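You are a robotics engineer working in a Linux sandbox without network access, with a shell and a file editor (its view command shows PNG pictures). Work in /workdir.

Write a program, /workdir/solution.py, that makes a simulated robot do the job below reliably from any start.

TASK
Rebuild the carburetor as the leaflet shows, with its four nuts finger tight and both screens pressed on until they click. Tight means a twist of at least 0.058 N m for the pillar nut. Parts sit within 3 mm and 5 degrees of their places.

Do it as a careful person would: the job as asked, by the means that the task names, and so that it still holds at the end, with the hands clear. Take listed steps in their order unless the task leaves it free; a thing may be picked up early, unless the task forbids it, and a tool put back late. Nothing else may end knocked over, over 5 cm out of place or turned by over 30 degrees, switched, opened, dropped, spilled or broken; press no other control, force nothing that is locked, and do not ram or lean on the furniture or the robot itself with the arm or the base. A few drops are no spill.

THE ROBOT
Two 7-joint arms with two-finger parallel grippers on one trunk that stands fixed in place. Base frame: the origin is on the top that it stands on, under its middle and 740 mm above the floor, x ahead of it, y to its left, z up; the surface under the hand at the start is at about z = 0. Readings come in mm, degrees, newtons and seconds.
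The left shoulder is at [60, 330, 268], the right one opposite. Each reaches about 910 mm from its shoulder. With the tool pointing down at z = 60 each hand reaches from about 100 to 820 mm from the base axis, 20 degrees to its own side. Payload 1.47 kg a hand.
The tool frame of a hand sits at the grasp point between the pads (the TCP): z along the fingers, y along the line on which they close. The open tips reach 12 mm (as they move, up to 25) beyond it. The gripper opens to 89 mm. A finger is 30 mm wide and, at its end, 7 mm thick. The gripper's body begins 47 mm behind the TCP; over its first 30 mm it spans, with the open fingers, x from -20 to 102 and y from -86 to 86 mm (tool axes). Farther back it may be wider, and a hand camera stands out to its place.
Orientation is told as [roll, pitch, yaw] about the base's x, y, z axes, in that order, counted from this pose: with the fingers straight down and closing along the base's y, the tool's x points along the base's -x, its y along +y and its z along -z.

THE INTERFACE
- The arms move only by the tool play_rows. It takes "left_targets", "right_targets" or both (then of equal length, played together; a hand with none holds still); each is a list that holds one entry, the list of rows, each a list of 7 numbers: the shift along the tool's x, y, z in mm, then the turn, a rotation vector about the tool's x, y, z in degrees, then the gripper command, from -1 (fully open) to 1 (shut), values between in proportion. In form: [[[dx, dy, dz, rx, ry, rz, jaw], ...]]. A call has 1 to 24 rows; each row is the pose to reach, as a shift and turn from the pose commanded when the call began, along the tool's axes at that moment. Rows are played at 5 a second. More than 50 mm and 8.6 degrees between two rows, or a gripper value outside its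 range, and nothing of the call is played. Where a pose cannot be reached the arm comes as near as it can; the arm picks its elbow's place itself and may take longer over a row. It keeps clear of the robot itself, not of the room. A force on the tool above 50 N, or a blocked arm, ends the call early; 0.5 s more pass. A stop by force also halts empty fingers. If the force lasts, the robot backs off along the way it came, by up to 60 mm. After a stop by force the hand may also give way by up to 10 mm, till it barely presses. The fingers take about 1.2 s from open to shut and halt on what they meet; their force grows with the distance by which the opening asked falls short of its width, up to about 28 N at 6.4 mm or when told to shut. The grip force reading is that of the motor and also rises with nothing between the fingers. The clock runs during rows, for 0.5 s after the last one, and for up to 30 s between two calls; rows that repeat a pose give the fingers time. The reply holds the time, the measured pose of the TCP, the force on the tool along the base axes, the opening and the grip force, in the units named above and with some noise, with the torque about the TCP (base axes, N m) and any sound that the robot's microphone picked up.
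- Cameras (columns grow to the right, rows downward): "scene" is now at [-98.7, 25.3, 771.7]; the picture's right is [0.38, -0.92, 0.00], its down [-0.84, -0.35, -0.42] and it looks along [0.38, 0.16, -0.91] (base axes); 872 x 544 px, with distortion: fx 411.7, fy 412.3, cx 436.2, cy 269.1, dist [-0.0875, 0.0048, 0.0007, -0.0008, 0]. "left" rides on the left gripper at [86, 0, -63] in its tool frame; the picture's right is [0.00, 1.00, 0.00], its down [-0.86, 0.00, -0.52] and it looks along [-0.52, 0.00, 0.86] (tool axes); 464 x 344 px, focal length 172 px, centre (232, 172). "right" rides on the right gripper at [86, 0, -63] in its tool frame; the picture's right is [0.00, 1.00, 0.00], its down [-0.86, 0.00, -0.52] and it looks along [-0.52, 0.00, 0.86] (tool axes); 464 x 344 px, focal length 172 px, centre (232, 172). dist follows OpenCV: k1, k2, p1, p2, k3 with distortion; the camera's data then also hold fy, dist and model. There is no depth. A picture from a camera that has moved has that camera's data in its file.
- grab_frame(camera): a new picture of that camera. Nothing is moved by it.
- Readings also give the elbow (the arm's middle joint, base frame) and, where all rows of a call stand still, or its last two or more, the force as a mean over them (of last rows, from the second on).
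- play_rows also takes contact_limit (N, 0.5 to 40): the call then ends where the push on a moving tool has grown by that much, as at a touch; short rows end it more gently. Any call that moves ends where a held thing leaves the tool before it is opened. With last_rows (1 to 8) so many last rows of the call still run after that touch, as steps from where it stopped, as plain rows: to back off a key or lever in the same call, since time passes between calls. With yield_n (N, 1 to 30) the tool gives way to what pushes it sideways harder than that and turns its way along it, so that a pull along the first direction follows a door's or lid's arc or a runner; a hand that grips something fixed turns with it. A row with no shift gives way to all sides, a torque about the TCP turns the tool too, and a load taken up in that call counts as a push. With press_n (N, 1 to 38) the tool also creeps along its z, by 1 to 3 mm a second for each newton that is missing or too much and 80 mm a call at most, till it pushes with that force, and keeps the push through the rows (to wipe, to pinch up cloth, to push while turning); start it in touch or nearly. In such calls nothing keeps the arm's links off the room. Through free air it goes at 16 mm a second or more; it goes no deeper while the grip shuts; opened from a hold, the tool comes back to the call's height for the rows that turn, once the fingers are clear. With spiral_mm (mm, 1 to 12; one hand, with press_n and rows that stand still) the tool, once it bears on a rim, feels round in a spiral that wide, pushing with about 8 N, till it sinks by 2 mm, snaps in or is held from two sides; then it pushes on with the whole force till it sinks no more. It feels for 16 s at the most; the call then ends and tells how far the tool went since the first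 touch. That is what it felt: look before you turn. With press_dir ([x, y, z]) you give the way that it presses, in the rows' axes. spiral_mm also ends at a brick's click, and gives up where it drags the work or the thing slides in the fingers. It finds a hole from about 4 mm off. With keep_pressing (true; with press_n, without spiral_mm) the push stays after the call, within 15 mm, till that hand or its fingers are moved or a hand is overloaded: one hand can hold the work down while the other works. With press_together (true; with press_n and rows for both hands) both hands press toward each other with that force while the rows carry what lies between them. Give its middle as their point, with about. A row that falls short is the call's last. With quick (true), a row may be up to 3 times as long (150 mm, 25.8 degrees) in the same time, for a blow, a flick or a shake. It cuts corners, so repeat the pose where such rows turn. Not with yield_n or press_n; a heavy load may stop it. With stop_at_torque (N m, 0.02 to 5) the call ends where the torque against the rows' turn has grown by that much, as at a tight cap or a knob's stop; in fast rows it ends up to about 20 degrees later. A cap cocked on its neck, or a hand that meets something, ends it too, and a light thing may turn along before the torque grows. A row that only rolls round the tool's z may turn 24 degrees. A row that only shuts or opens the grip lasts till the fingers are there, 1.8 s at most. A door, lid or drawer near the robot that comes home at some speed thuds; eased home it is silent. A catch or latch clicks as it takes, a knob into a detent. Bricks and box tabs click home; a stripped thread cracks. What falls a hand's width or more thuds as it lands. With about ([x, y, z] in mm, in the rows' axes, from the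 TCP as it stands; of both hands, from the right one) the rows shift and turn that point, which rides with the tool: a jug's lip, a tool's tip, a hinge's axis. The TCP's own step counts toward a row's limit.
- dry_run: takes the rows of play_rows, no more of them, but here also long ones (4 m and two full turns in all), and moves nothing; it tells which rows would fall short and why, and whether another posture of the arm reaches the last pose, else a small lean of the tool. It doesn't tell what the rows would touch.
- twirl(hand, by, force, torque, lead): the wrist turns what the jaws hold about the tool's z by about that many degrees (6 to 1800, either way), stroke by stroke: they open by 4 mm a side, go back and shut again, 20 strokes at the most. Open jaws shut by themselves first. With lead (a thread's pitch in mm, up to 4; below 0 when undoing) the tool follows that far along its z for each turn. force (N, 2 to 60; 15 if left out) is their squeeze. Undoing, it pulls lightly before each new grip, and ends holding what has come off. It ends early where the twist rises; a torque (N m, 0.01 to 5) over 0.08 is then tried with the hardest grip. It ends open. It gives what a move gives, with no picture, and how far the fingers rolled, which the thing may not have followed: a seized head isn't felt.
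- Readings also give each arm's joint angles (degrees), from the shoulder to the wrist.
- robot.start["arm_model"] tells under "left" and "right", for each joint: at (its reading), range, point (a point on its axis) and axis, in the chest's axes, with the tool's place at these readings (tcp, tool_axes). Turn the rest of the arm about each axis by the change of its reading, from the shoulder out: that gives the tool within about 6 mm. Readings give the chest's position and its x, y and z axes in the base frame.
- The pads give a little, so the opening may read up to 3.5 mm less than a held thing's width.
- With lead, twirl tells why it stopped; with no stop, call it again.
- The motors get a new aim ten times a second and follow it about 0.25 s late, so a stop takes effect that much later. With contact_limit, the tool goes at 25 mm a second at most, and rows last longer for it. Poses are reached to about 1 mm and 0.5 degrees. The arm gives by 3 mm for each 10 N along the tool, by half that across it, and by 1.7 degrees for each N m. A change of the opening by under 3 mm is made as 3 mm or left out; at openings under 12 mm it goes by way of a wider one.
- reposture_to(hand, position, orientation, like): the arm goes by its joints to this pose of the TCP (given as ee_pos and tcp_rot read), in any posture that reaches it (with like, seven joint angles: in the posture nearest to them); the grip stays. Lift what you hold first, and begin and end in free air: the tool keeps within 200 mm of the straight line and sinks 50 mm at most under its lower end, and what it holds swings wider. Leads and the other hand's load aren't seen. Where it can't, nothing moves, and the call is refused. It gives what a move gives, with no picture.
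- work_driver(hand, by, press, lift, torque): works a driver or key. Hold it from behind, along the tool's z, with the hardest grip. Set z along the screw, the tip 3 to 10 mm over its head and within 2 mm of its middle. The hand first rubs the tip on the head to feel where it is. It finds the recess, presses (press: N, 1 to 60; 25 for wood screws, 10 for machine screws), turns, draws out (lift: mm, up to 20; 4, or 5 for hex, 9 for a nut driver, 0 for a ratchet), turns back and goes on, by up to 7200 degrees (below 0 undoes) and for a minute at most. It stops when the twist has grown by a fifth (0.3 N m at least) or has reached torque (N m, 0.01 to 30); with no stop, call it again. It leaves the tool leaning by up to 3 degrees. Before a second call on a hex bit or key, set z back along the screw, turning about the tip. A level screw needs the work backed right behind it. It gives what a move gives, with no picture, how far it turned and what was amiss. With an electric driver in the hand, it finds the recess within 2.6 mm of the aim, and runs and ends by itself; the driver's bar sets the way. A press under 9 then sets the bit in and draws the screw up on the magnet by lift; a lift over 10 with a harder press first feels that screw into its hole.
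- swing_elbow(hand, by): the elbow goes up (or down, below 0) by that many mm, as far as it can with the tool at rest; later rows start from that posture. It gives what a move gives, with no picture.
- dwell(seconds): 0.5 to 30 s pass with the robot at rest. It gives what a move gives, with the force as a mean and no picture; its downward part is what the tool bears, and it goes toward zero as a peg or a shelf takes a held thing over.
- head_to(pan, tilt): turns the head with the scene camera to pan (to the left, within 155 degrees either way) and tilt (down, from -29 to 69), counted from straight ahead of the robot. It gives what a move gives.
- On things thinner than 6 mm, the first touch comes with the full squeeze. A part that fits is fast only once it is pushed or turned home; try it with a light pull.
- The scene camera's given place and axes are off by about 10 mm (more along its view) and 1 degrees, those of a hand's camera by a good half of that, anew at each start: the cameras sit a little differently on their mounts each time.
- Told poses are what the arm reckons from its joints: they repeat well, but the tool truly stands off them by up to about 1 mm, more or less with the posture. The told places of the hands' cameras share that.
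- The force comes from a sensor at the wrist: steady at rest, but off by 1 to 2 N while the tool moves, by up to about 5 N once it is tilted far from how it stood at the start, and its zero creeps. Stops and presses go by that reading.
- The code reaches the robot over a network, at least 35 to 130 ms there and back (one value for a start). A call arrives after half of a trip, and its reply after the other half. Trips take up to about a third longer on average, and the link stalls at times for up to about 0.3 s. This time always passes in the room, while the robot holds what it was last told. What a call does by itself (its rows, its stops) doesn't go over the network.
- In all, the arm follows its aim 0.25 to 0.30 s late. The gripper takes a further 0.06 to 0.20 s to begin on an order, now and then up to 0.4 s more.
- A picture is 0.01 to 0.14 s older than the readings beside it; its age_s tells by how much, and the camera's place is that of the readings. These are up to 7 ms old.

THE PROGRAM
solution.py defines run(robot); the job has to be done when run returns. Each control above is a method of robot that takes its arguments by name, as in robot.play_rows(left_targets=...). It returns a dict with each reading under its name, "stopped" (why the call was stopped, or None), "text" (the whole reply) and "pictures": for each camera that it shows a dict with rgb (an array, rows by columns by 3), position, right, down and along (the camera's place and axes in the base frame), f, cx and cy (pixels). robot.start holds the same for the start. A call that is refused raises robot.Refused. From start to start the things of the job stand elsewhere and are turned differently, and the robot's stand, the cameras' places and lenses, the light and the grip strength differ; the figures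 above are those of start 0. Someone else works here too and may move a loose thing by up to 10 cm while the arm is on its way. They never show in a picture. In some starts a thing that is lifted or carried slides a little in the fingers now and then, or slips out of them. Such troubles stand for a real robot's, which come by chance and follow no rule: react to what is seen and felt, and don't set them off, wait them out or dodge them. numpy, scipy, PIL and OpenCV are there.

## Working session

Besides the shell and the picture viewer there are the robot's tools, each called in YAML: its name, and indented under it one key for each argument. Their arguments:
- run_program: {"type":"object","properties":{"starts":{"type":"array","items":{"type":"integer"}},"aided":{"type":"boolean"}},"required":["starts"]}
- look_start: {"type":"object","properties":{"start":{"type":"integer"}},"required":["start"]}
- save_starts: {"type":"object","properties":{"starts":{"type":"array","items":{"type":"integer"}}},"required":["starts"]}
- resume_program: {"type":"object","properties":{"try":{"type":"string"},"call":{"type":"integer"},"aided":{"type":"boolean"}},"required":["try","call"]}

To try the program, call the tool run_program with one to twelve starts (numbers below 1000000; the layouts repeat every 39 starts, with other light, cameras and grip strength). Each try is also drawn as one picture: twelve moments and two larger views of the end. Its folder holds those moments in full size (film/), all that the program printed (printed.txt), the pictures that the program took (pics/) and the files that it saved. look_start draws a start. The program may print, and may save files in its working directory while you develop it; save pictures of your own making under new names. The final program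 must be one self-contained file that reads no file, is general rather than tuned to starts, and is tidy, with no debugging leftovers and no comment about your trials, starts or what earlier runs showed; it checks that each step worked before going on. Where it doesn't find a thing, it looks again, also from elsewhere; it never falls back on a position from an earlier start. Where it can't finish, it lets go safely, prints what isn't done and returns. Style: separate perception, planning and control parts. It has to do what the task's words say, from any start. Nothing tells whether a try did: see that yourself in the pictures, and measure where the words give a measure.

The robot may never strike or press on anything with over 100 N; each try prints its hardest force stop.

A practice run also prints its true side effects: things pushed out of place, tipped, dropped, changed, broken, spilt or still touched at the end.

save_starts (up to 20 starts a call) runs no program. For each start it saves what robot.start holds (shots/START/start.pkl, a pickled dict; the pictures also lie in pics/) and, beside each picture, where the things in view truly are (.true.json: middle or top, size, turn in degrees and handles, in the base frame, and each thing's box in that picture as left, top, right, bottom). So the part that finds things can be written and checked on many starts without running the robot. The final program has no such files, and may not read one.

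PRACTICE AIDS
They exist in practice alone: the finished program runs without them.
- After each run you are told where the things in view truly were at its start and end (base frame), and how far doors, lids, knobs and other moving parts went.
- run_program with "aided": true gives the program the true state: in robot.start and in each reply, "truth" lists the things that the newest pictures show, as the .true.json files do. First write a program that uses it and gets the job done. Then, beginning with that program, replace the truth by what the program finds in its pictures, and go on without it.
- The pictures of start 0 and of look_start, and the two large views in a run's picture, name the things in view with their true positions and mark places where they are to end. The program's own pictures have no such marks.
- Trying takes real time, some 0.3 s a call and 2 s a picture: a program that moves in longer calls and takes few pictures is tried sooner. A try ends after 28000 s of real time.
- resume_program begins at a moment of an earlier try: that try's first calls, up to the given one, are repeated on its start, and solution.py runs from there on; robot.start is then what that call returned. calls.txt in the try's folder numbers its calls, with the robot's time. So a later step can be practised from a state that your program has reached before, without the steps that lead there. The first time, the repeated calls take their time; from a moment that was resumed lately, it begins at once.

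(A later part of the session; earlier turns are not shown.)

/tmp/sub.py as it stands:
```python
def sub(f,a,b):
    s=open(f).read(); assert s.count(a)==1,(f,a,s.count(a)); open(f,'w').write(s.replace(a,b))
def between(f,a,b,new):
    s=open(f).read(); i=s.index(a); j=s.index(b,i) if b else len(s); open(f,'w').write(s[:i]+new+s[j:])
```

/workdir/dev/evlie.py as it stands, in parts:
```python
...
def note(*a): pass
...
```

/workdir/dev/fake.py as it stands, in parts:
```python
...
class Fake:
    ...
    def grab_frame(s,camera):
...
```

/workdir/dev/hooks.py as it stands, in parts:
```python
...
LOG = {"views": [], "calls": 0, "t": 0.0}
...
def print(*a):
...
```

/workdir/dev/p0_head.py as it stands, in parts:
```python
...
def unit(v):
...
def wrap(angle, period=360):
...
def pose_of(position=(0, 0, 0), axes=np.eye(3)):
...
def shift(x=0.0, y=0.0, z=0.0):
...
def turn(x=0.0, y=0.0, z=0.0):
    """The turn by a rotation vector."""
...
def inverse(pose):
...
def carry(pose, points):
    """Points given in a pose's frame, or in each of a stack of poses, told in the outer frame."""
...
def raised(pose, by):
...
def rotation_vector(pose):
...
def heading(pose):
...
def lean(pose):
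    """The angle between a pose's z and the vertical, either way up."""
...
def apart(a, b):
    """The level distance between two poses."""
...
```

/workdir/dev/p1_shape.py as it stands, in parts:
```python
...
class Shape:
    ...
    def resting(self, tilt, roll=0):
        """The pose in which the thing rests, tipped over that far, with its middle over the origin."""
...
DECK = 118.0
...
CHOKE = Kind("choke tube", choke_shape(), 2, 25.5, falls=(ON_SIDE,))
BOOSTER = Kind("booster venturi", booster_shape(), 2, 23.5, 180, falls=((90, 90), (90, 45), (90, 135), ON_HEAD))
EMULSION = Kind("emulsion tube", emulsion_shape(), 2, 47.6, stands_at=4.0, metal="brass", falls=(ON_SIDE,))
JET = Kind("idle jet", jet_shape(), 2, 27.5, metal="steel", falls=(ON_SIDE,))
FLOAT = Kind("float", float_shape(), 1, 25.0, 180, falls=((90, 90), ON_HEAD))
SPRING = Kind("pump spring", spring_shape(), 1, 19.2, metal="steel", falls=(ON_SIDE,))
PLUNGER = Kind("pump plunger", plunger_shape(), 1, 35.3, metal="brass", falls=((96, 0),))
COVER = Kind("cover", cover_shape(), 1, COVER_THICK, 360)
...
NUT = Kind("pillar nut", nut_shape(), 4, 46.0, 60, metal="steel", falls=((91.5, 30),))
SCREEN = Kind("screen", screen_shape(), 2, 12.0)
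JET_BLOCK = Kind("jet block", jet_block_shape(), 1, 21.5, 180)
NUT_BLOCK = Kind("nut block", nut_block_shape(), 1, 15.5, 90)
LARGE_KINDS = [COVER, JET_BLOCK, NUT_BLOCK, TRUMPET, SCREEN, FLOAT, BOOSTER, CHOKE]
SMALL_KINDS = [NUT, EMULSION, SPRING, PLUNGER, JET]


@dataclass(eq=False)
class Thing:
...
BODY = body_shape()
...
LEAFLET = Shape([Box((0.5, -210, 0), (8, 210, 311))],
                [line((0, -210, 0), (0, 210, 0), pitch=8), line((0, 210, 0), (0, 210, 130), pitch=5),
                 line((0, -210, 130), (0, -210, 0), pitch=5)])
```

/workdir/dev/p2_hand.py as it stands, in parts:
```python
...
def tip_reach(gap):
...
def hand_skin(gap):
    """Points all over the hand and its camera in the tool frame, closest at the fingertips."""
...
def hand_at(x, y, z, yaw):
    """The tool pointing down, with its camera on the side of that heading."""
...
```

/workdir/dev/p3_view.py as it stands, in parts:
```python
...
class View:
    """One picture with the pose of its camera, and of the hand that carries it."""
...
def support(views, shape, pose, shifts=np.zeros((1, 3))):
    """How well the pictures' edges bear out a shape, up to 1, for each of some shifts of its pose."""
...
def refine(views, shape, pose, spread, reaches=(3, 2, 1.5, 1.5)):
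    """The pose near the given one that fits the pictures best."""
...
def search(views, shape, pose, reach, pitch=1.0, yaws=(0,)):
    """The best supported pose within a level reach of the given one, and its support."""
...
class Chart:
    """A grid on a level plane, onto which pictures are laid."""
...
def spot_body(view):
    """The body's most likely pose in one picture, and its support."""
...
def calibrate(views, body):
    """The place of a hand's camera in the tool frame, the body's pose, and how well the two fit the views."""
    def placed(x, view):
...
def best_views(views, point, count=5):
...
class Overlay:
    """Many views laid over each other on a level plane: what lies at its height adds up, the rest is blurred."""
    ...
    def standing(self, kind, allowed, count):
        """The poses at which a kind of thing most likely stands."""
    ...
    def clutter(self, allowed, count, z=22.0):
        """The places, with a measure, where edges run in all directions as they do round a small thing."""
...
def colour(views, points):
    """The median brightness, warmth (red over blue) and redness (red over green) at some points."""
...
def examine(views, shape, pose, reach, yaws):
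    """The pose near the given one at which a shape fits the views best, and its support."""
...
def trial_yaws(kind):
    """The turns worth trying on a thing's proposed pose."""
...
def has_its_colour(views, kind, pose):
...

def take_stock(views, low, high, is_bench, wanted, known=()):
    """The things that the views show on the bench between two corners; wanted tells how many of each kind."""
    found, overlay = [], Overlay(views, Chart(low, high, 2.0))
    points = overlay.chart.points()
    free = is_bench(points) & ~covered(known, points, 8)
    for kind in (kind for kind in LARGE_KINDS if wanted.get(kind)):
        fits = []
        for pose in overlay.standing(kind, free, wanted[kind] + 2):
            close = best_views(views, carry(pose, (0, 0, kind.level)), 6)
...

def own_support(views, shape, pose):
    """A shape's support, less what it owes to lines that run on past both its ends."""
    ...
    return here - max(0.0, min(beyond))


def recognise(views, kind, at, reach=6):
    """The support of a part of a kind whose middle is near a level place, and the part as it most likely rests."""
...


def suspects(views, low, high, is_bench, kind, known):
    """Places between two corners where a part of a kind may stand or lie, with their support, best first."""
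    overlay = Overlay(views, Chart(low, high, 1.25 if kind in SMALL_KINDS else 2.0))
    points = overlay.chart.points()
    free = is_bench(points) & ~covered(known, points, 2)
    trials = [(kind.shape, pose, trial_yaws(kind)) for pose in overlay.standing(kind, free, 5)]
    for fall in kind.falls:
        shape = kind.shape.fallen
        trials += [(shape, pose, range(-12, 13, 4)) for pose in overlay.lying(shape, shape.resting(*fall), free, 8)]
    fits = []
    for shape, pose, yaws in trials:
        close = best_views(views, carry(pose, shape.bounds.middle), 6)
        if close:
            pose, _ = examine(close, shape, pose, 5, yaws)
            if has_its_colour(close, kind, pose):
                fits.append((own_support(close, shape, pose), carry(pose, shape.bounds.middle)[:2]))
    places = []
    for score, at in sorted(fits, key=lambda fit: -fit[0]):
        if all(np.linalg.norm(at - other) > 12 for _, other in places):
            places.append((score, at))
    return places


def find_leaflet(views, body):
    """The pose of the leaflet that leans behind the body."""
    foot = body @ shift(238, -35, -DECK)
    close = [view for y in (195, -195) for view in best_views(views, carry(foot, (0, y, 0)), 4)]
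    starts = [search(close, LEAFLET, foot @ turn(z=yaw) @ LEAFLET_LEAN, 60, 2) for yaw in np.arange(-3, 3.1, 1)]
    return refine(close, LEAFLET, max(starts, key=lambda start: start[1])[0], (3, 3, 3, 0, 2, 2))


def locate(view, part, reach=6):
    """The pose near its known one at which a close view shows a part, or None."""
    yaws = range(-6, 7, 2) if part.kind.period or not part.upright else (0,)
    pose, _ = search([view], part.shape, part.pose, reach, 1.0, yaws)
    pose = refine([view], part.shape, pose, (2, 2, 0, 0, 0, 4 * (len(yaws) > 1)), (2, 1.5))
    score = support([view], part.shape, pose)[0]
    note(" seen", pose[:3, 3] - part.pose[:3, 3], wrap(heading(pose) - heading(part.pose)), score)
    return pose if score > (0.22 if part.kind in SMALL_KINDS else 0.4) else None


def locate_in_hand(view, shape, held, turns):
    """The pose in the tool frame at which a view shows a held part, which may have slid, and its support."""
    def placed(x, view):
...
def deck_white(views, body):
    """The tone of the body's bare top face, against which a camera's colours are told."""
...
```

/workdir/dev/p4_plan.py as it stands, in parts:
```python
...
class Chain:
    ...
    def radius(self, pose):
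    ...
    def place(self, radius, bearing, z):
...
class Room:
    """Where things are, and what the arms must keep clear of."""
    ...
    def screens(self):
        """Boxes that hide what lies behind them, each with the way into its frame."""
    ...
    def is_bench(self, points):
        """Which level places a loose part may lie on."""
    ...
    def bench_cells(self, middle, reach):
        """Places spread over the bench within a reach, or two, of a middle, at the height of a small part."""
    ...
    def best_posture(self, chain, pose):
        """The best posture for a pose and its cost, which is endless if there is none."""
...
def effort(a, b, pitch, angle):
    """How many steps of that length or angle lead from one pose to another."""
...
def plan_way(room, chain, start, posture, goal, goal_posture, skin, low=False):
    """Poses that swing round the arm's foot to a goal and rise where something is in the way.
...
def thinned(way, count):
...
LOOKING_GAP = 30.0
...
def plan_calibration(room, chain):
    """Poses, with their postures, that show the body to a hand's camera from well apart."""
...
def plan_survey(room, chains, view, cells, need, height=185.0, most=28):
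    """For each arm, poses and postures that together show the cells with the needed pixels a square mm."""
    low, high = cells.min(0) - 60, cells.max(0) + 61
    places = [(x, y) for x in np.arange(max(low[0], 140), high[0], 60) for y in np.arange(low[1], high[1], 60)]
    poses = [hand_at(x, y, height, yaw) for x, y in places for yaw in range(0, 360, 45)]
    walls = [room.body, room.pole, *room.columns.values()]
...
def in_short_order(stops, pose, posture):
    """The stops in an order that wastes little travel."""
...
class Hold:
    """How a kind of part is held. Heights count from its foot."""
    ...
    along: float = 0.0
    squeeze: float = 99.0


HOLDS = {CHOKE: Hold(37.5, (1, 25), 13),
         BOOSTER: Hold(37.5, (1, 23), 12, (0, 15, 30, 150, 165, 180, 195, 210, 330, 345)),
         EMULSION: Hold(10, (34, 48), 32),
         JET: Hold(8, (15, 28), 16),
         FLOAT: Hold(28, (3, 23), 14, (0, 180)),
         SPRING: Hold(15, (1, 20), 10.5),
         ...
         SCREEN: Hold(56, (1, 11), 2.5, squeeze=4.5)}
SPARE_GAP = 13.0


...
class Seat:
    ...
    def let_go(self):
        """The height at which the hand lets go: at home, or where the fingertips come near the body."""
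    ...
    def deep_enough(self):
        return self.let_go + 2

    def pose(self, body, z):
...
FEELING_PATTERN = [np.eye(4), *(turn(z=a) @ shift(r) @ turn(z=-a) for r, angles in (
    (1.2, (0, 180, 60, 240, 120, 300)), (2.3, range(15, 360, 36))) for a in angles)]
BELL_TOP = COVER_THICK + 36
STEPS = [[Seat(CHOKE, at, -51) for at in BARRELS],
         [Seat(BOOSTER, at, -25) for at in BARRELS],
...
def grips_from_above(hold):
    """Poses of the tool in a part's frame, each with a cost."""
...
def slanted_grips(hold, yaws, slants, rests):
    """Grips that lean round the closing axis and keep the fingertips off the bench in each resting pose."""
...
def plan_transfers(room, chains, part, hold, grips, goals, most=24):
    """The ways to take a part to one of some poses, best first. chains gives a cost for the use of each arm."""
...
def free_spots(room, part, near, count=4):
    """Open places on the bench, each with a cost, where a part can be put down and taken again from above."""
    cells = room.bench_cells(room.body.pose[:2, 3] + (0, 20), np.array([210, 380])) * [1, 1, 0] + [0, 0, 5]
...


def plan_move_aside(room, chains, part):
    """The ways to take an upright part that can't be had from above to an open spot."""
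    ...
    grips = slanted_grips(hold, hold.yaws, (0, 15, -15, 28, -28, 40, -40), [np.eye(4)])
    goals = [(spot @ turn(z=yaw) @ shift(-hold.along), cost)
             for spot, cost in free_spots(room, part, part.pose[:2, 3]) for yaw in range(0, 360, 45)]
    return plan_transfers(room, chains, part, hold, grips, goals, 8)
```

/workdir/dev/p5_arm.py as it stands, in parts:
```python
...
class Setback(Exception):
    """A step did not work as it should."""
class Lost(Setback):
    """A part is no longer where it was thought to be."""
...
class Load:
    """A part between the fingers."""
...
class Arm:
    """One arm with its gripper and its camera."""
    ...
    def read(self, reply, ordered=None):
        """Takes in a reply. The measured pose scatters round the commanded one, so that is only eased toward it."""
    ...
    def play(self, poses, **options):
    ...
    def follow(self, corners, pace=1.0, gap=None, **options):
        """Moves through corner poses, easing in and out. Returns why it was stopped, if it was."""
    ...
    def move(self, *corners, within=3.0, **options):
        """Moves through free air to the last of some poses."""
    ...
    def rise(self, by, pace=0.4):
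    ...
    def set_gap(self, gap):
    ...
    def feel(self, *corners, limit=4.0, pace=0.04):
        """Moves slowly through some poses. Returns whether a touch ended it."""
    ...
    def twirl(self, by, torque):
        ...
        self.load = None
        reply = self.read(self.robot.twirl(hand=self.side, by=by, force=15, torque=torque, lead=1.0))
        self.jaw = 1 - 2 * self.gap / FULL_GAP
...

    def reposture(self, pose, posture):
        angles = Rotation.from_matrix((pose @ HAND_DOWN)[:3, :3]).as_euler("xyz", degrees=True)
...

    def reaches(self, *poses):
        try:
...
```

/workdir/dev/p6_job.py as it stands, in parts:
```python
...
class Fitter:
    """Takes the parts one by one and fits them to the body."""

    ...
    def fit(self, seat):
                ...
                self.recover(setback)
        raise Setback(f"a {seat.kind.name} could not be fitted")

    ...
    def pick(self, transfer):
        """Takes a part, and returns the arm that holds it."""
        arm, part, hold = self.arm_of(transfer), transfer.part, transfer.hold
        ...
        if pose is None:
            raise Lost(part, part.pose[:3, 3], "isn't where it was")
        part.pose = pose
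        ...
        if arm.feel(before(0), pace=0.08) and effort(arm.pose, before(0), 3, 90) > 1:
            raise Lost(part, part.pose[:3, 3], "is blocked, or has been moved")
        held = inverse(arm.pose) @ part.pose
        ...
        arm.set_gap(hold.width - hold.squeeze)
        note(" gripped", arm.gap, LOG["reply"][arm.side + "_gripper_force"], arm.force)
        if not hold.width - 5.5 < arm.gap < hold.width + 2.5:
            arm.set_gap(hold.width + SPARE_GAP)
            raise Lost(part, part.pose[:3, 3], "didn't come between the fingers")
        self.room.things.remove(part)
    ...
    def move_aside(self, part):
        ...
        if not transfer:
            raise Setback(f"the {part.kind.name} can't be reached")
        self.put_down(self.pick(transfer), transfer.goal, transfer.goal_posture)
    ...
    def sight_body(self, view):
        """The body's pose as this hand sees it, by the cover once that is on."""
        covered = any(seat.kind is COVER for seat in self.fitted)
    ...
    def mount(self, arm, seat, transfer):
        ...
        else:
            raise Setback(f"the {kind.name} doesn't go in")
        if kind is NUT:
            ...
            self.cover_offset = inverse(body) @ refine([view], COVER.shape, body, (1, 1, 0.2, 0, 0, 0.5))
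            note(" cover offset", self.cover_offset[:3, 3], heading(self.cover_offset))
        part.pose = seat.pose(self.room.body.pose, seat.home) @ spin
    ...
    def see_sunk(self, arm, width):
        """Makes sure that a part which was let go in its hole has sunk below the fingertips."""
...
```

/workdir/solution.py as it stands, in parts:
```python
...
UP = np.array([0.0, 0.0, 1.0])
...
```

```bash
cd /workdir/dev; cp p6_job.py old/p6_job_v2.py; cat > /tmp/e.py <<'E'
exec(open('sub.py').read())
f='p1_shape.py'
sub(f,'''SMALL_KINDS = [NUT, EMULSION, SPRING, PLUNGER, JET]
''','''SMALL_KINDS = [NUT, EMULSION, SPRING, PLUNGER, JET]
PARTS = [kind for kind in LARGE_KINDS + SMALL_KINDS if kind not in (JET_BLOCK, NUT_BLOCK)]
''')

f='p3_view.py'
between(f,'def take_stock(','def own_support','''def in_rack(things, points):
    """Which level places lie on the block that holds the emulsion tubes."""
    return covered([thing for thing in things if thing.kind is JET_BLOCK], points, 2)


def take_stock(views, low, high, is_bench):
    """The things that the views clearly show to stand on the bench between two corners."""
    found, overlay = [], Overlay(views, Chart(low, high, 2.0))
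    points = overlay.chart.points()
    free = is_bench(points)
    for kind in LARGE_KINDS:
        fits = []
        for pose in overlay.standing(kind, free, kind.count + 2):
            close = best_views(views, carry(pose, (0, 0, kind.level)), 6)
            if close:
                fits.append((*examine(close, kind.shape, pose, 5, trial_yaws(kind))[::-1], kind))
        chosen = choose(fits, 0.55 if kind in PARTS else 0.45, 30)
        free &= ~covered(chosen, points, 8)
        found += chosen

    overlay = Overlay(views, Chart(low, high, 1.25))
    points = overlay.chart.points()
    free, rack = is_bench(points) & ~covered(found, points, 4), in_rack(found, points)
    spots = [at for at, _ in overlay.clutter(free, 4 + sum(kind.count for kind in SMALL_KINDS))]
    for kind in SMALL_KINDS:
        allowed = free | rack if kind is EMULSION else free
        spots = [pose[:2, 3] for pose in overlay.standing(kind, allowed, kind.count + 2)] + spots
    fits, tried = [], []
    for at in spots:
        close = best_views(views, (*at, 25), 6)
        if close and all(np.linalg.norm(at - other) > 3 for other in tried):
            tried.append(at)
            racked = in_rack(found, np.array([[*at, 0]]))[0]
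            for kind in [EMULSION] if racked else SMALL_KINDS:
                pose, score = examine(close, kind.shape, shift(*at, kind.stands_at * racked), 6, trial_yaws(kind))
                if has_its_colour(close, kind, pose):
                    fits.append((score, pose, kind))
    return found + choose(fits, 0.4, 14)


def choose(fits, least, spacing):
    """The best supported fits that lie apart, as things, and of each kind no more than there are."""
    chosen, taken = [], []
    for score, pose, kind in sorted(fits, key=lambda fit: -fit[0]):
        if score > least and all(apart(pose, other) > spacing for other in taken):
            taken.append(pose)
            if sum(thing.kind is kind for thing in chosen) < kind.count:
                chosen.append(Thing(kind.shape, pose, kind))
    return chosen


''')
between(f,'def recognise(','def find_leaflet','''def suspects(views, low, high, is_bench, kind, known):
    """Places between two corners where a part of a kind may stand or lie, best first."""
    overlay = Overlay(views, Chart(low, high, 1.25 if kind in SMALL_KINDS else 2.0))
    points = overlay.chart.points()
    free = is_bench(points) & ~covered(known, points, 2)
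    allowed = free | (in_rack(known, points) & ~covered([t for t in known if t.kind is kind], points, 8) & (kind is EMULSION))
    trials = [(kind.shape, pose, trial_yaws(kind)) for pose in overlay.standing(kind, allowed, 5)]
    for fall in kind.falls:
        shape = kind.shape.fallen
        trials += [(shape, pose, range(-12, 13, 4)) for pose in overlay.lying(shape, shape.resting(*fall), free, 8)]
    fits = []
    for shape, pose, yaws in trials:
        close = best_views(views, carry(pose, shape.bounds.middle), 6)
        if close:
            pose, _ = examine(close, shape, pose, 5, yaws)
            if has_its_colour(close, kind, pose):
                fits.append((own_support(close, shape, pose), carry(pose, shape.bounds.middle)[:2]))
    places = []
    for score, at in sorted(fits, key=lambda fit: -fit[0]):
        if score > 0.2 and all(np.linalg.norm(at - other) > 12 for _, other in places):
            places.append((score, at))
    note("  suspects", kind.name, [(round(score, 2), at.round()) for score, at in places[:5]])
    return places


def recognise(views, kind, at, known):
    """The support of a part of a kind whose middle is near a level place, and the part as it most likely rests."""
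    fits, floor = [], kind.stands_at * in_rack(known, np.array([[*at, 0]]))[0]
    for fall in (None, *kind.falls):
        shape = kind.shape.fallen if fall else kind.shape
        rest = shape.resting(*fall) if fall else shift(*-shape.bounds.middle[:2], floor)
        yaws = range(0, 360 if fall else kind.period or 1, 6)
        pose, _ = search(views, shape, shift(*at) @ rest, 7.5, 1.5, yaws)
        pivot = shift(*carry(pose, shape.bounds.middle))
        for flip in (0, 180) if fall else (0,):
            turned = pivot @ turn(z=flip) @ inverse(pivot) @ pose
            fitted, _ = examine(views, shape, turned, 5, range(-6, 7, 2) if len(yaws) > 1 else (0,))
            if has_its_colour(views, kind, fitted):
                fits.append((own_support(views, shape, fitted), Thing(shape, fitted, kind)))
    note("  recognise", kind.name, at, len(views), [(round(s, 2), round(lean(t.pose))) for s, t in fits])
    return max(fits, key=lambda fit: fit[0], default=(0.0, None))


def shows_seated(view, kind, pose):
    """Whether a view from close above shows a part in its seat. The spring lies too deep to be seen."""
    top = carry(pose, [(x, y, kind.level) for x in (-2, 0, 2) for y in (-2, 0, 2)])
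    if kind is CHOKE:
        far_wall = top[4] + kind.shape.radius * unit((top[4] - view.camera[:3, 3]) * [1, 1, 0])
        above, below = (colour([view], far_wall + np.outer(depths, UP))[0] for depths in ((4, 7, 10), (-3, -6, -9)))
        return below < above - 0.22
    if kind in (EMULSION, JET):
        return colour([view], top)[0] > -0.95
    if kind is PLUNGER:
        return colour([view], top)[1] > 0.25
    fitted = refine([view], kind.shape, pose, (1, 1, 1.5, 0, 0, 2 * (kind.period > 60)))
    score = support([view], kind.shape, fitted)[0]
    note("  seated", fitted[:3, 3] - pose[:3, 3], wrap(heading(fitted) - heading(pose)), score)
    return kind in (SPRING, NUT) or score > {BOOSTER: 0.48, COVER: 0.5}.get(kind, 0.3)


''')
sub(f,'''    return pose if score > (0.22 if part.kind in SMALL_KINDS else 0.4) else None''','''    return pose if score > (0.22 if part.kind in SMALL_KINDS or not part.upright else 0.4) else None''')

f='p4_plan.py'
sub(f,'''    low, high = cells.min(0) - 60, cells.max(0) + 61
    places = [(x, y) for x in np.arange(max(low[0], 140), high[0], 60) for y in np.arange(low[1], high[1], 60)]
''','''    if not len(cells):
        return {chain: [] for chain in chains}
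    low, high = cells.min(0) - 60, cells.max(0) + 61
    places = [(x, y) for x in np.arange(max(low[0], 140), max(high[0], 141), 60) for y in np.arange(low[1], high[1], 60)]
''')
sub(f,'''    squeeze: float = 99.0

''','''    squeeze: float = 99.0
    narrowest: float = 0.0  # the least width, where it depends on how the part lies

    def fits(self, gap):
        return (self.narrowest or self.width) - 5.5 < gap < self.width + 2.5

''')
sub(f,'''SPARE_GAP = 13.0
''','''FALLEN_HOLDS = {**HOLDS,
                BOOSTER: Hold(46, (1, 23), 12, narrowest=37.5),
                FLOAT: Hold(66, (3, 22), 14),
                NUT: Hold(13.8, (20, 46), 35, narrowest=12)}
SPARE_GAP = 13.0
''')
sub(f,'''        return self.let_go + 2
''','''        return self.let_go + (3.5 if self.let_go == self.home else 2)
''')
sub(f,'''STEPS = [[''','''DOME_TOP = BELL_TOP + 17
STEPS = [[''')
sub(f,'''    goals = [(spot @ turn(z=yaw) @ shift(-hold.along), cost)
             for spot, cost in free_spots(room, part, part.pose[:2, 3]) for yaw in range(0, 360, 45)]
    return plan_transfers(room, chains, part, hold, grips, goals, 8)
''','''    return plan_transfers(room, chains, part, hold, grips, open_goals(room, part, shift(-hold.along)), 8)


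def plan_righting(room, chains, part):
    """The ways to stand up a part that lies on its side, or to lay down one that stands on its head."""
    hold, on_side = FALLEN_HOLDS[part.kind], lean(part.pose) > 45
    rest = np.eye(4) if on_side else part.shape.resting(*part.kind.falls[0])
    lying = part.pose if on_side else rest
    across = lying[:3, :3].T @ np.cross(UP, lying[:3, 2])
    yaws = np.degrees(np.arctan2(across[1], across[0])) + np.array([90, -90])
    slants = np.outer((1, -1), np.array([28, 36, 45, 54, 62]) + 90 * (not on_side)).ravel()
    grips = slanted_grips(hold, yaws, slants, [part.pose, rest])
    return plan_transfers(room, chains, part, hold, grips, open_goals(room, part, rest), 8)
''')
sub(f,'''def plan_move_aside(''','''def open_goals(room, part, rest, near=None):
    """Poses, each with a cost, in which a part can be put down to rest like that."""
    spots = free_spots(room, part, part.pose[:2, 3] if near is None else near)
    return [(spot @ turn(z=yaw) @ rest, cost) for spot, cost in spots for yaw in range(0, 360, 45)]


def plan_move_aside(''')

f='p5_arm.py'
between(f,'    def reposture(','    def reaches','''    def press(self, force):
        """Pushes along the fingers with that force. Returns whether something was heard to snap home."""
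        return bool(self.play([self.commanded] * 8, press_n=force).get("heard"))

''')
sub(f,'lead=1.0','lead=0.8')
E
python3 - < /tmp/e.py
cat > p6_crew.py <<'E'
class Crew:
    """Moves the two arms about the room, one at a time, and looks for things with their cameras."""

    def __init__(self, robot):
        self.robot, self.working = robot, None
        self.arms = [Arm(robot, side) for side in ("left", "right")]
        self.room = Room([arm.chain for arm in self.arms], self.find_body())
        self.hands, self.false_finds = [], []

    def find_body(self):
        """The body's rough pose, from the first pictures or else from others of the head."""
        def spot(picture):
            axes = np.array([picture["right"], picture["down"], picture["along"]], float).T
            return spot_body(View(picture, pose_of(picture["position"], axes)))

        spots = [spot(picture) for picture in self.robot.start["pictures"].values()]
        for pan in (0, 35, -35, 70):
            if max(score for _, score in spots) > 0.75:
                break
            self.robot.head_to(pan=pan, tilt=60)
            spots.append(spot(self.robot.grab_frame(camera="scene")["pictures"]["scene"]))
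        pose, score = max(spots, key=lambda spot: spot[1])
        if score < 0.55:
            raise Setback("the carburetor's body is nowhere to be seen")
        return shift(*pose[:2, 3], DECK) @ turn(z=heading(pose))

    def call(self, arm):
        """Makes room for an arm by parking the other one."""
        if self.working is not arm:
            self.park(*[other for other in self.arms if other is not arm])
            self.working = arm

    def park(self, arm):
        """Swings an arm out to its own side."""
        bearing = 65 * np.sign(arm.chain.shoulder[1])
        yaw = bearing + np.clip(wrap(heading(arm.pose) - arm.chain.bearing(arm.pose)), -100, 100)
        pose = hand_at(*arm.chain.place(440, bearing, 320), yaw)
        self.steer(arm, pose, self.room.best_posture(arm.chain, pose)[0], within=30)

    def travel(self, arm, goal, posture, gap=None, within=3.0):
        self.call(arm)
        self.steer(arm, goal, posture, gap, within)

    def steer(self, arm, goal, posture, gap=None, within=3.0):
        """Takes a hand round all things to a goal, slowly where it starts or ends among them."""
        way = plan_way(self.room, arm.chain, arm.pose, arm.posture, goal, posture, arm.skin(gap), low=bool(arm.load))
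        tight_start, tight_end = self.room.cramped(arm.chain, [arm.pose, goal], arm.skin(gap))
        if tight_start:
            arm.move(way[0], pace=0.3)
        arm.move(*way[:len(way) - tight_end], within=min(within, 2) if tight_end else within, gap=gap,
                 pace=0.6 if arm.load else 1.0)
        if tight_end and arm.feel(goal, pace=1.0):
            raise Setback(f"the {arm.side} hand met something on its way down")

    def look(self, arm):
        return arm.look(self.room.screens())

    def look_from(self, arm, stops):
        """Views from some poses, or from as near to them as the hand gets."""
        views = []
        for pose, posture in in_short_order(stops, arm.pose, arm.posture):
            try:
                self.travel(arm, pose, posture, LOOKING_GAP, within=15)
            except Setback as setback:
                print(f"Setback: {setback}.")
            views.append(self.look(arm))
        return views

    def plan_views(self, cells, need, height=185.0):
        lens = View(self.robot.start["pictures"]["left"], np.eye(4))
        return plan_survey(self.room, [arm.chain for arm in self.hands], lens, cells, need, height)

    def look_at(self, cells, need, heights=(185.0,)):
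        """Views that show some places with the needed detail, from the lowest height that gives several."""
        for height in heights:
            tours = self.plan_views(cells, need, height)
            if sum(map(len, tours.values())) > 1:
                break
        arms = sorted(self.hands, key=lambda arm: arm is not self.working)
        return [view for arm in arms for view in self.look_from(arm, tours[arm.chain])]

    def survey(self):
        """Calibrates the hands' cameras on the body and finds all things round it."""
        room, views = self.room, []
        stops = {arm: plan_calibration(room, arm.chain) for arm in self.arms}
        self.hands = [arm for arm in self.arms if len(stops[arm]) >= 4]
        middle = room.work_area()
        tours = self.plan_views(room.bench_cells(middle, WORK_REACH), 1.3)
        for arm in self.hands:
            close = self.look_from(arm, stops[arm])
            arm.mount, room.body.pose, fit = calibrate(close, room.body.pose)
            arm.white[:] = deck_white(close, room.body.pose)
            note("calibrated", arm.side, len(close), fit, room.body.pose[:2, 3], heading(room.body.pose), len(tours[arm.chain]))
            views += close + self.look_from(arm, tours[arm.chain])
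        room.leaflet = Thing(LEAFLET, find_leaflet(views, room.body.pose))
        room.things = take_stock(views, middle - WORK_REACH - 30, middle + WORK_REACH + 30, room.is_bench)
        note("found", len(room.things))
        for kind in PARTS:
            while room.count(kind) < kind.count and self.follow_up(kind, views, middle, WORK_REACH, []):
                pass

    def seek(self, kind, near):
        """Looks for one more part of a kind, in ever wider circles round a place."""
        room, views, tried = self.room, [], []
        for middle, reach in ((near, 110), (near, 250), (room.work_area(), WORK_REACH + 70)):
            views += self.look_at(room.bench_cells(middle, reach), 1.1)
            if self.follow_up(kind, views, middle, reach, tried):
                return
        raise Setback(f"a {kind.name} is nowhere to be seen")

    def follow_up(self, kind, views, middle, reach, tried):
        """Looks closely where some views hint at a part of a kind. Returns whether that found one."""
        room, found = self.room, []
        tried += [at for other, at in self.false_finds if other is kind and self.false_finds.count((other, at)) > 1]
        hints = suspects(views, middle - reach - 40, middle + reach + 40, room.is_bench, kind, room.things)
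        for _, at in [hint for hint in hints if all(np.hypot(*(hint[1] - other)) > 12 for other in tried)][:3]:
            tried.append(at)
            close = self.look_at(np.array([[*at, kind.level / 2]]), 3.3, (85.0, 130.0, 185.0))
            found.append(recognise(close or best_views(views, (*at, 10)), kind, at, room.things))
            if found[-1][0] > 0.42:
                break
        score, part = max(found, key=lambda fit: fit[0], default=(0.0, None))
        if score < (0.3 if kind in (JET, SPRING) else 0.36):
            return False
        note("FOUND", kind.name, part.middle, round(lean(part.pose)), score)
        room.things.append(part)
        return True


E
cat > p7_job.py <<'E'
class Fitter:
    """Takes the parts one by one and fits them to the body."""

    def __init__(self, crew):
        self.crew, self.room = crew, crew.room
        self.placed, self.last_seen = {}, {}
        self.cover_offset = np.eye(4)
        self.attempt, self.failures = None, []

    def fit(self, seat):
        """Fills a seat and fastens the part there, starting afresh after each setback."""
        setback, setbacks = None, 0
        for _ in range(14):
            try:
                if setback:
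                    self.recover(seat, setback)
                setback = None
                if seat not in self.placed:
                    self.advance(seat)
                if seat in self.placed:
                    return self.fasten(seat)
            except Setback as trouble:
                print(f"Setback: {trouble}.")
                note("SETBACK", self.crew.working.pose[:3, 3], self.crew.working.gap)
                setback, setbacks = trouble, setbacks + 1
                if setbacks > 7:
                    break
        raise Setback(f"a {seat.kind.name} could not be fitted")

    def recover(self, seat, setback):
        """Gets the hand clear and empty, and forgets what is no longer known."""
        arm, room = self.crew.working, self.room
        if isinstance(setback, Lost):
            room.things = [thing for thing in room.things if thing is not setback.part]
            self.placed = {filled: part for filled, part in self.placed.items() if part is not setback.part}
            self.last_seen[setback.part.kind] = setback.near
        elif self.attempt:
            self.failures += self.attempt
        self.attempt = None
        if arm.load:
            arm.follow([raised(arm.pose, 45)], pace=0.3)
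            self.put_aside(arm)
        else:
            arm.follow([arm.pose @ shift(z=-35)], pace=0.3)
        if isinstance(setback, Lost) and np.hypot(*(setback.near - seat.pose(room.body.pose, 0)[:2, 3])) < 25:
            self.inspect(seat, setback.part)

    def advance(self, seat):
        """Does what comes next for an empty seat: finds a part, stands it up, moves it aside or mounts it."""
        kind, hold, room = seat.kind, HOLDS[seat.kind], self.room
        parts = [thing for thing in room.things if thing.kind is kind and thing not in self.placed.values()]
        if not parts or kind in self.last_seen:
            near = self.last_seen.pop(kind, room.body.pose[:2, 3])
            return self.crew.seek(kind, near)
        end = seat.pose(room.body.pose, seat.let_go)
        goals = [(end @ turn(z=yaw), 0.0) for yaw in range(0, 360, kind.period if kind.period > 60 else 15)]
        transfers = [transfer for part in parts if part.upright
                     for transfer in plan_transfers(room, self.arm_costs(seat), part, hold, grips_from_above(hold), goals)]
        transfer = self.first_workable(transfers, 14)
        if transfer:
            return self.mount(self.pick(transfer), seat, transfer)
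        for part in parts:
            plan = plan_move_aside if part.upright else plan_righting
            transfer = self.first_workable(plan(room, self.arm_costs(), part))
            if transfer:
                return self.put_down(self.pick(transfer), transfer.goal, transfer.goal_posture)
        raise Lost(parts[0], parts[0].middle, "can't be reached")

    def arm_costs(self, seat=None):
        """For each arm, a cost for a change of arms and for screwing close to its own foot."""
        def cramped(arm):
            return seat and seat.kind is NUT and arm.chain.radius(seat.pose(self.room.body.pose, 0)) < 215

        return {arm.chain: 1.5 * (arm is not self.crew.working) + 3 * bool(cramped(arm)) for arm in self.crew.hands}

    def arm_of(self, transfer):
        return next(arm for arm in self.crew.arms if arm.chain is transfer.chain)

    def first_workable(self, transfers, dearest=np.inf):
        """The best of some transfers that a dry run bears out, or None. Those like failed ones come last."""
        def likeness(transfer, others):
            return sum(transfer.chain is chain and effort(bad, pose, 8, 20) < 1
                       for chain, bad in others for pose in (transfer.grasp, transfer.end))

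        refused = []
        for cost, transfer in sorted(((transfer.cost + 3 * likeness(transfer, self.failures), transfer)
                                      for transfer in transfers), key=lambda pair: pair[0]):
            if cost > dearest or len(refused) >= 10:
                break
            if likeness(transfer, refused):
                continue
            arm, grasp, end = self.arm_of(transfer), transfer.grasp, transfer.end
            self.crew.call(arm)
            skin, above = hand_skin(transfer.hold.width + SPARE_GAP), grasp @ shift(z=-40)
            there = thinned(plan_way(self.room, arm.chain, arm.pose, arm.posture, above, transfer.pick_posture, skin), 10)
            onward = thinned(plan_way(self.room, arm.chain, raised(grasp, 50), transfer.pick_posture, raised(end, 45),
                                      transfer.goal_posture, skin, low=True), 12)
            if arm.reaches(*there, grasp, *onward, end):
                note("PLAN", transfer.part.kind.name, transfer.part.pose[:2, 3].round(), arm.side, transfer.cost, "lean", round(lean(grasp)), round(lean(end)), "to", transfer.goal[:3, 3].round())
                self.attempt = [(arm.chain, grasp)]
                return transfer
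            refused.append((arm.chain, end if arm.reaches(*there, grasp) else grasp))
        return None

    def pick(self, transfer):
        """Takes a part, and returns the arm that holds it."""
        arm, part, hold = self.arm_of(transfer), transfer.part, transfer.hold
        inside = tip_reach(hold.width) - carry(inverse(transfer.grip), part.shape.bounds.skin(99))[:, 2].min()

        def before(distance):
            return part.pose @ transfer.grip @ shift(z=-distance)

        def missed(what):
            self.crew.false_finds.append((part.kind, tuple(10 * (part.middle[:2] / 10).round())))
            self.failures += self.attempt
            return Lost(part, part.middle, what)

        self.crew.travel(arm, before(inside + 14), transfer.pick_posture, hold.width + SPARE_GAP)
        pose = locate(self.crew.look(arm), part)
        if pose is None:
            raise missed("isn't where it was")
        part.pose = pose
        arm.move(before(inside + 5), pace=0.3)
        if arm.feel(before(0), pace=0.08) and effort(arm.pose, before(0), 3, 90) > 1:
            raise missed("is blocked, or has been moved")
        held = inverse(arm.pose) @ part.pose
        held[1, 3] = 0
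        arm.set_gap(hold.width - hold.squeeze)
        note(" gripped", arm.gap, LOG["reply"][arm.side + "_gripper_force"], arm.force, arm.pose[:3, 3] - before(0)[:3, 3])
        if not hold.fits(arm.gap):
            arm.set_gap(hold.width + SPARE_GAP)
            raise missed("didn't come between the fingers")
        self.room.things.remove(part)
        arm.load = Load(part, held, arm.gap)
        self.attempt = [(arm.chain, transfer.end)]
        return arm

    def put_aside(self, arm):
        """Puts what a hand holds on an open spot, the same way up as it is held."""
        part, grip = arm.load.part, inverse(arm.load.pose)
        rest = shift(z=part.pose[2, 3]) @ pose_of(axes=part.pose[:3, :3]) if not part.upright else np.eye(4)
        goals = [(self.room.best_posture(arm.chain, goal @ grip), cost, goal)
                 for goal, cost in open_goals(self.room, part, rest, arm.pose[:2, 3])]
        (posture, _), _, goal = min(goals, key=lambda goal: goal[0][1] + goal[1])
        self.put_down(arm, goal, posture)

    def put_down(self, arm, goal, posture):
        part, end = arm.load.part, goal @ inverse(arm.load.pose)
        self.crew.travel(arm, raised(end, 14), posture)
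        arm.feel(raised(end, -4), limit=3)
        part.pose = shift(*(arm.pose @ arm.load.pose)[:2, 3] - goal[:2, 3]) @ goal
        part.shape = part.kind.shape if part.upright else part.kind.shape.fallen
        note(" put down", (arm.pose @ arm.load.pose)[:3, 3] - goal[:3, 3], arm.force)
        arm.let_go(SPARE_GAP)
        self.room.things.append(part)
        arm.move(arm.pose @ shift(z=-45), pace=0.4)

    def sight_body(self, view):
        """The body's pose as this hand sees it, by the cover once that is on."""
        covered = any(seat.kind is COVER for seat in self.placed)
        shape, offset = (COVER.shape, self.cover_offset) if covered else (BODY, np.eye(4))
        pose = refine([view], shape, self.room.body.pose @ offset, (1.5, 1.5, 0.5, 0, 0, 0.3))
        note(" site", (pose @ inverse(offset))[:3, 3] - self.room.body.pose[:3, 3], support([view], shape, pose)[0])
        return pose @ inverse(offset)

    def mount(self, arm, seat, transfer):
        """Brings the held part over its seat and feels it in."""
        kind, part, body = seat.kind, arm.load.part, self.room.body.pose
        spin, load = inverse(seat.pose(body, seat.let_go)) @ transfer.goal, arm.load

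        def aim(z, offset=np.eye(4)):
            return seat.pose(body, z) @ offset @ spin @ inverse(load.pose)

        def height():
            return (inverse(body) @ arm.pose @ load.pose)[2, 3]

        self.crew.travel(arm, aim(seat.hover) @ shift(-95 * (kind is COVER)), transfer.goal_posture)
        view = self.crew.look(arm)
        seen, score = locate_in_hand(view, kind.shape, load.pose, kind.period > 60)
        note(" held", seen[:3, 3] - load.pose[:3, 3], rotation_vector(seen @ inverse(load.pose)), score, arm.gap)
        LOG["views"][-1].update(kind=kind.name, held=load.pose, role="hover")
        load.pose = seen
        view.screens.append((inverse(view.tool @ load.pose), part.shape.bounds))
        body = self.sight_body(view)
        arm.move(aim(seat.hover), pace=0.3)
        arm.feel(aim(seat.enters + 4), pace=1.0)
        for offset in FEELING_PATTERN:
            if offset is not FEELING_PATTERN[0]:
                clear = max(height() + 1, seat.enters + 2)
                arm.move(raised(arm.commanded, clear - height()), aim(clear, offset), pace=0.1)
            before = np.inf
            while before - 0.5 > height() > seat.deep_enough:
                before = height()
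                touched = arm.feel(raised(arm.commanded, seat.deepest - before), limit=6)
                note(" lowered", touched, offset[:2, 3], (inverse(seat.pose(body, 0)) @ arm.pose @ load.pose)[:3, 3], arm.force)
            if height() <= seat.deep_enough:
                break
        else:
            raise Setback(f"the {kind.name} doesn't go in")
        self.record(seat, part, spin)
        self.grip_pose = arm.commanded
        if kind is NUT:
            return
        arm.let_go()
        if seat.let_go > seat.home and kind is not SCREEN:
            self.see_sunk(arm, load.width)
        arm.rise(42)
        view = self.crew.look(arm)
        LOG["views"][-1].update(kind=kind.name, seat=seat.pose(body, seat.home) @ spin, role="after")
        if not shows_seated(view, kind, seat.pose(body, seat.home) @ spin):
            raise Lost(part, part.pose[:3, 3], "doesn't show in its seat")
        if kind is COVER:
            self.cover_offset = inverse(body) @ refine([view], COVER.shape, body, (1, 1, 0.2, 0, 0, 0.5))
            note(" cover offset", self.cover_offset[:3, 3], heading(self.cover_offset))

    def record(self, seat, part, spin=np.eye(4)):
        part.shape, part.pose = seat.kind.shape, seat.pose(self.room.body.pose, seat.home) @ spin
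        self.room.things.append(part)
        self.placed[seat] = part
        self.last_seen.pop(seat.kind, None)
E
echo ok
```

```text
ok
```

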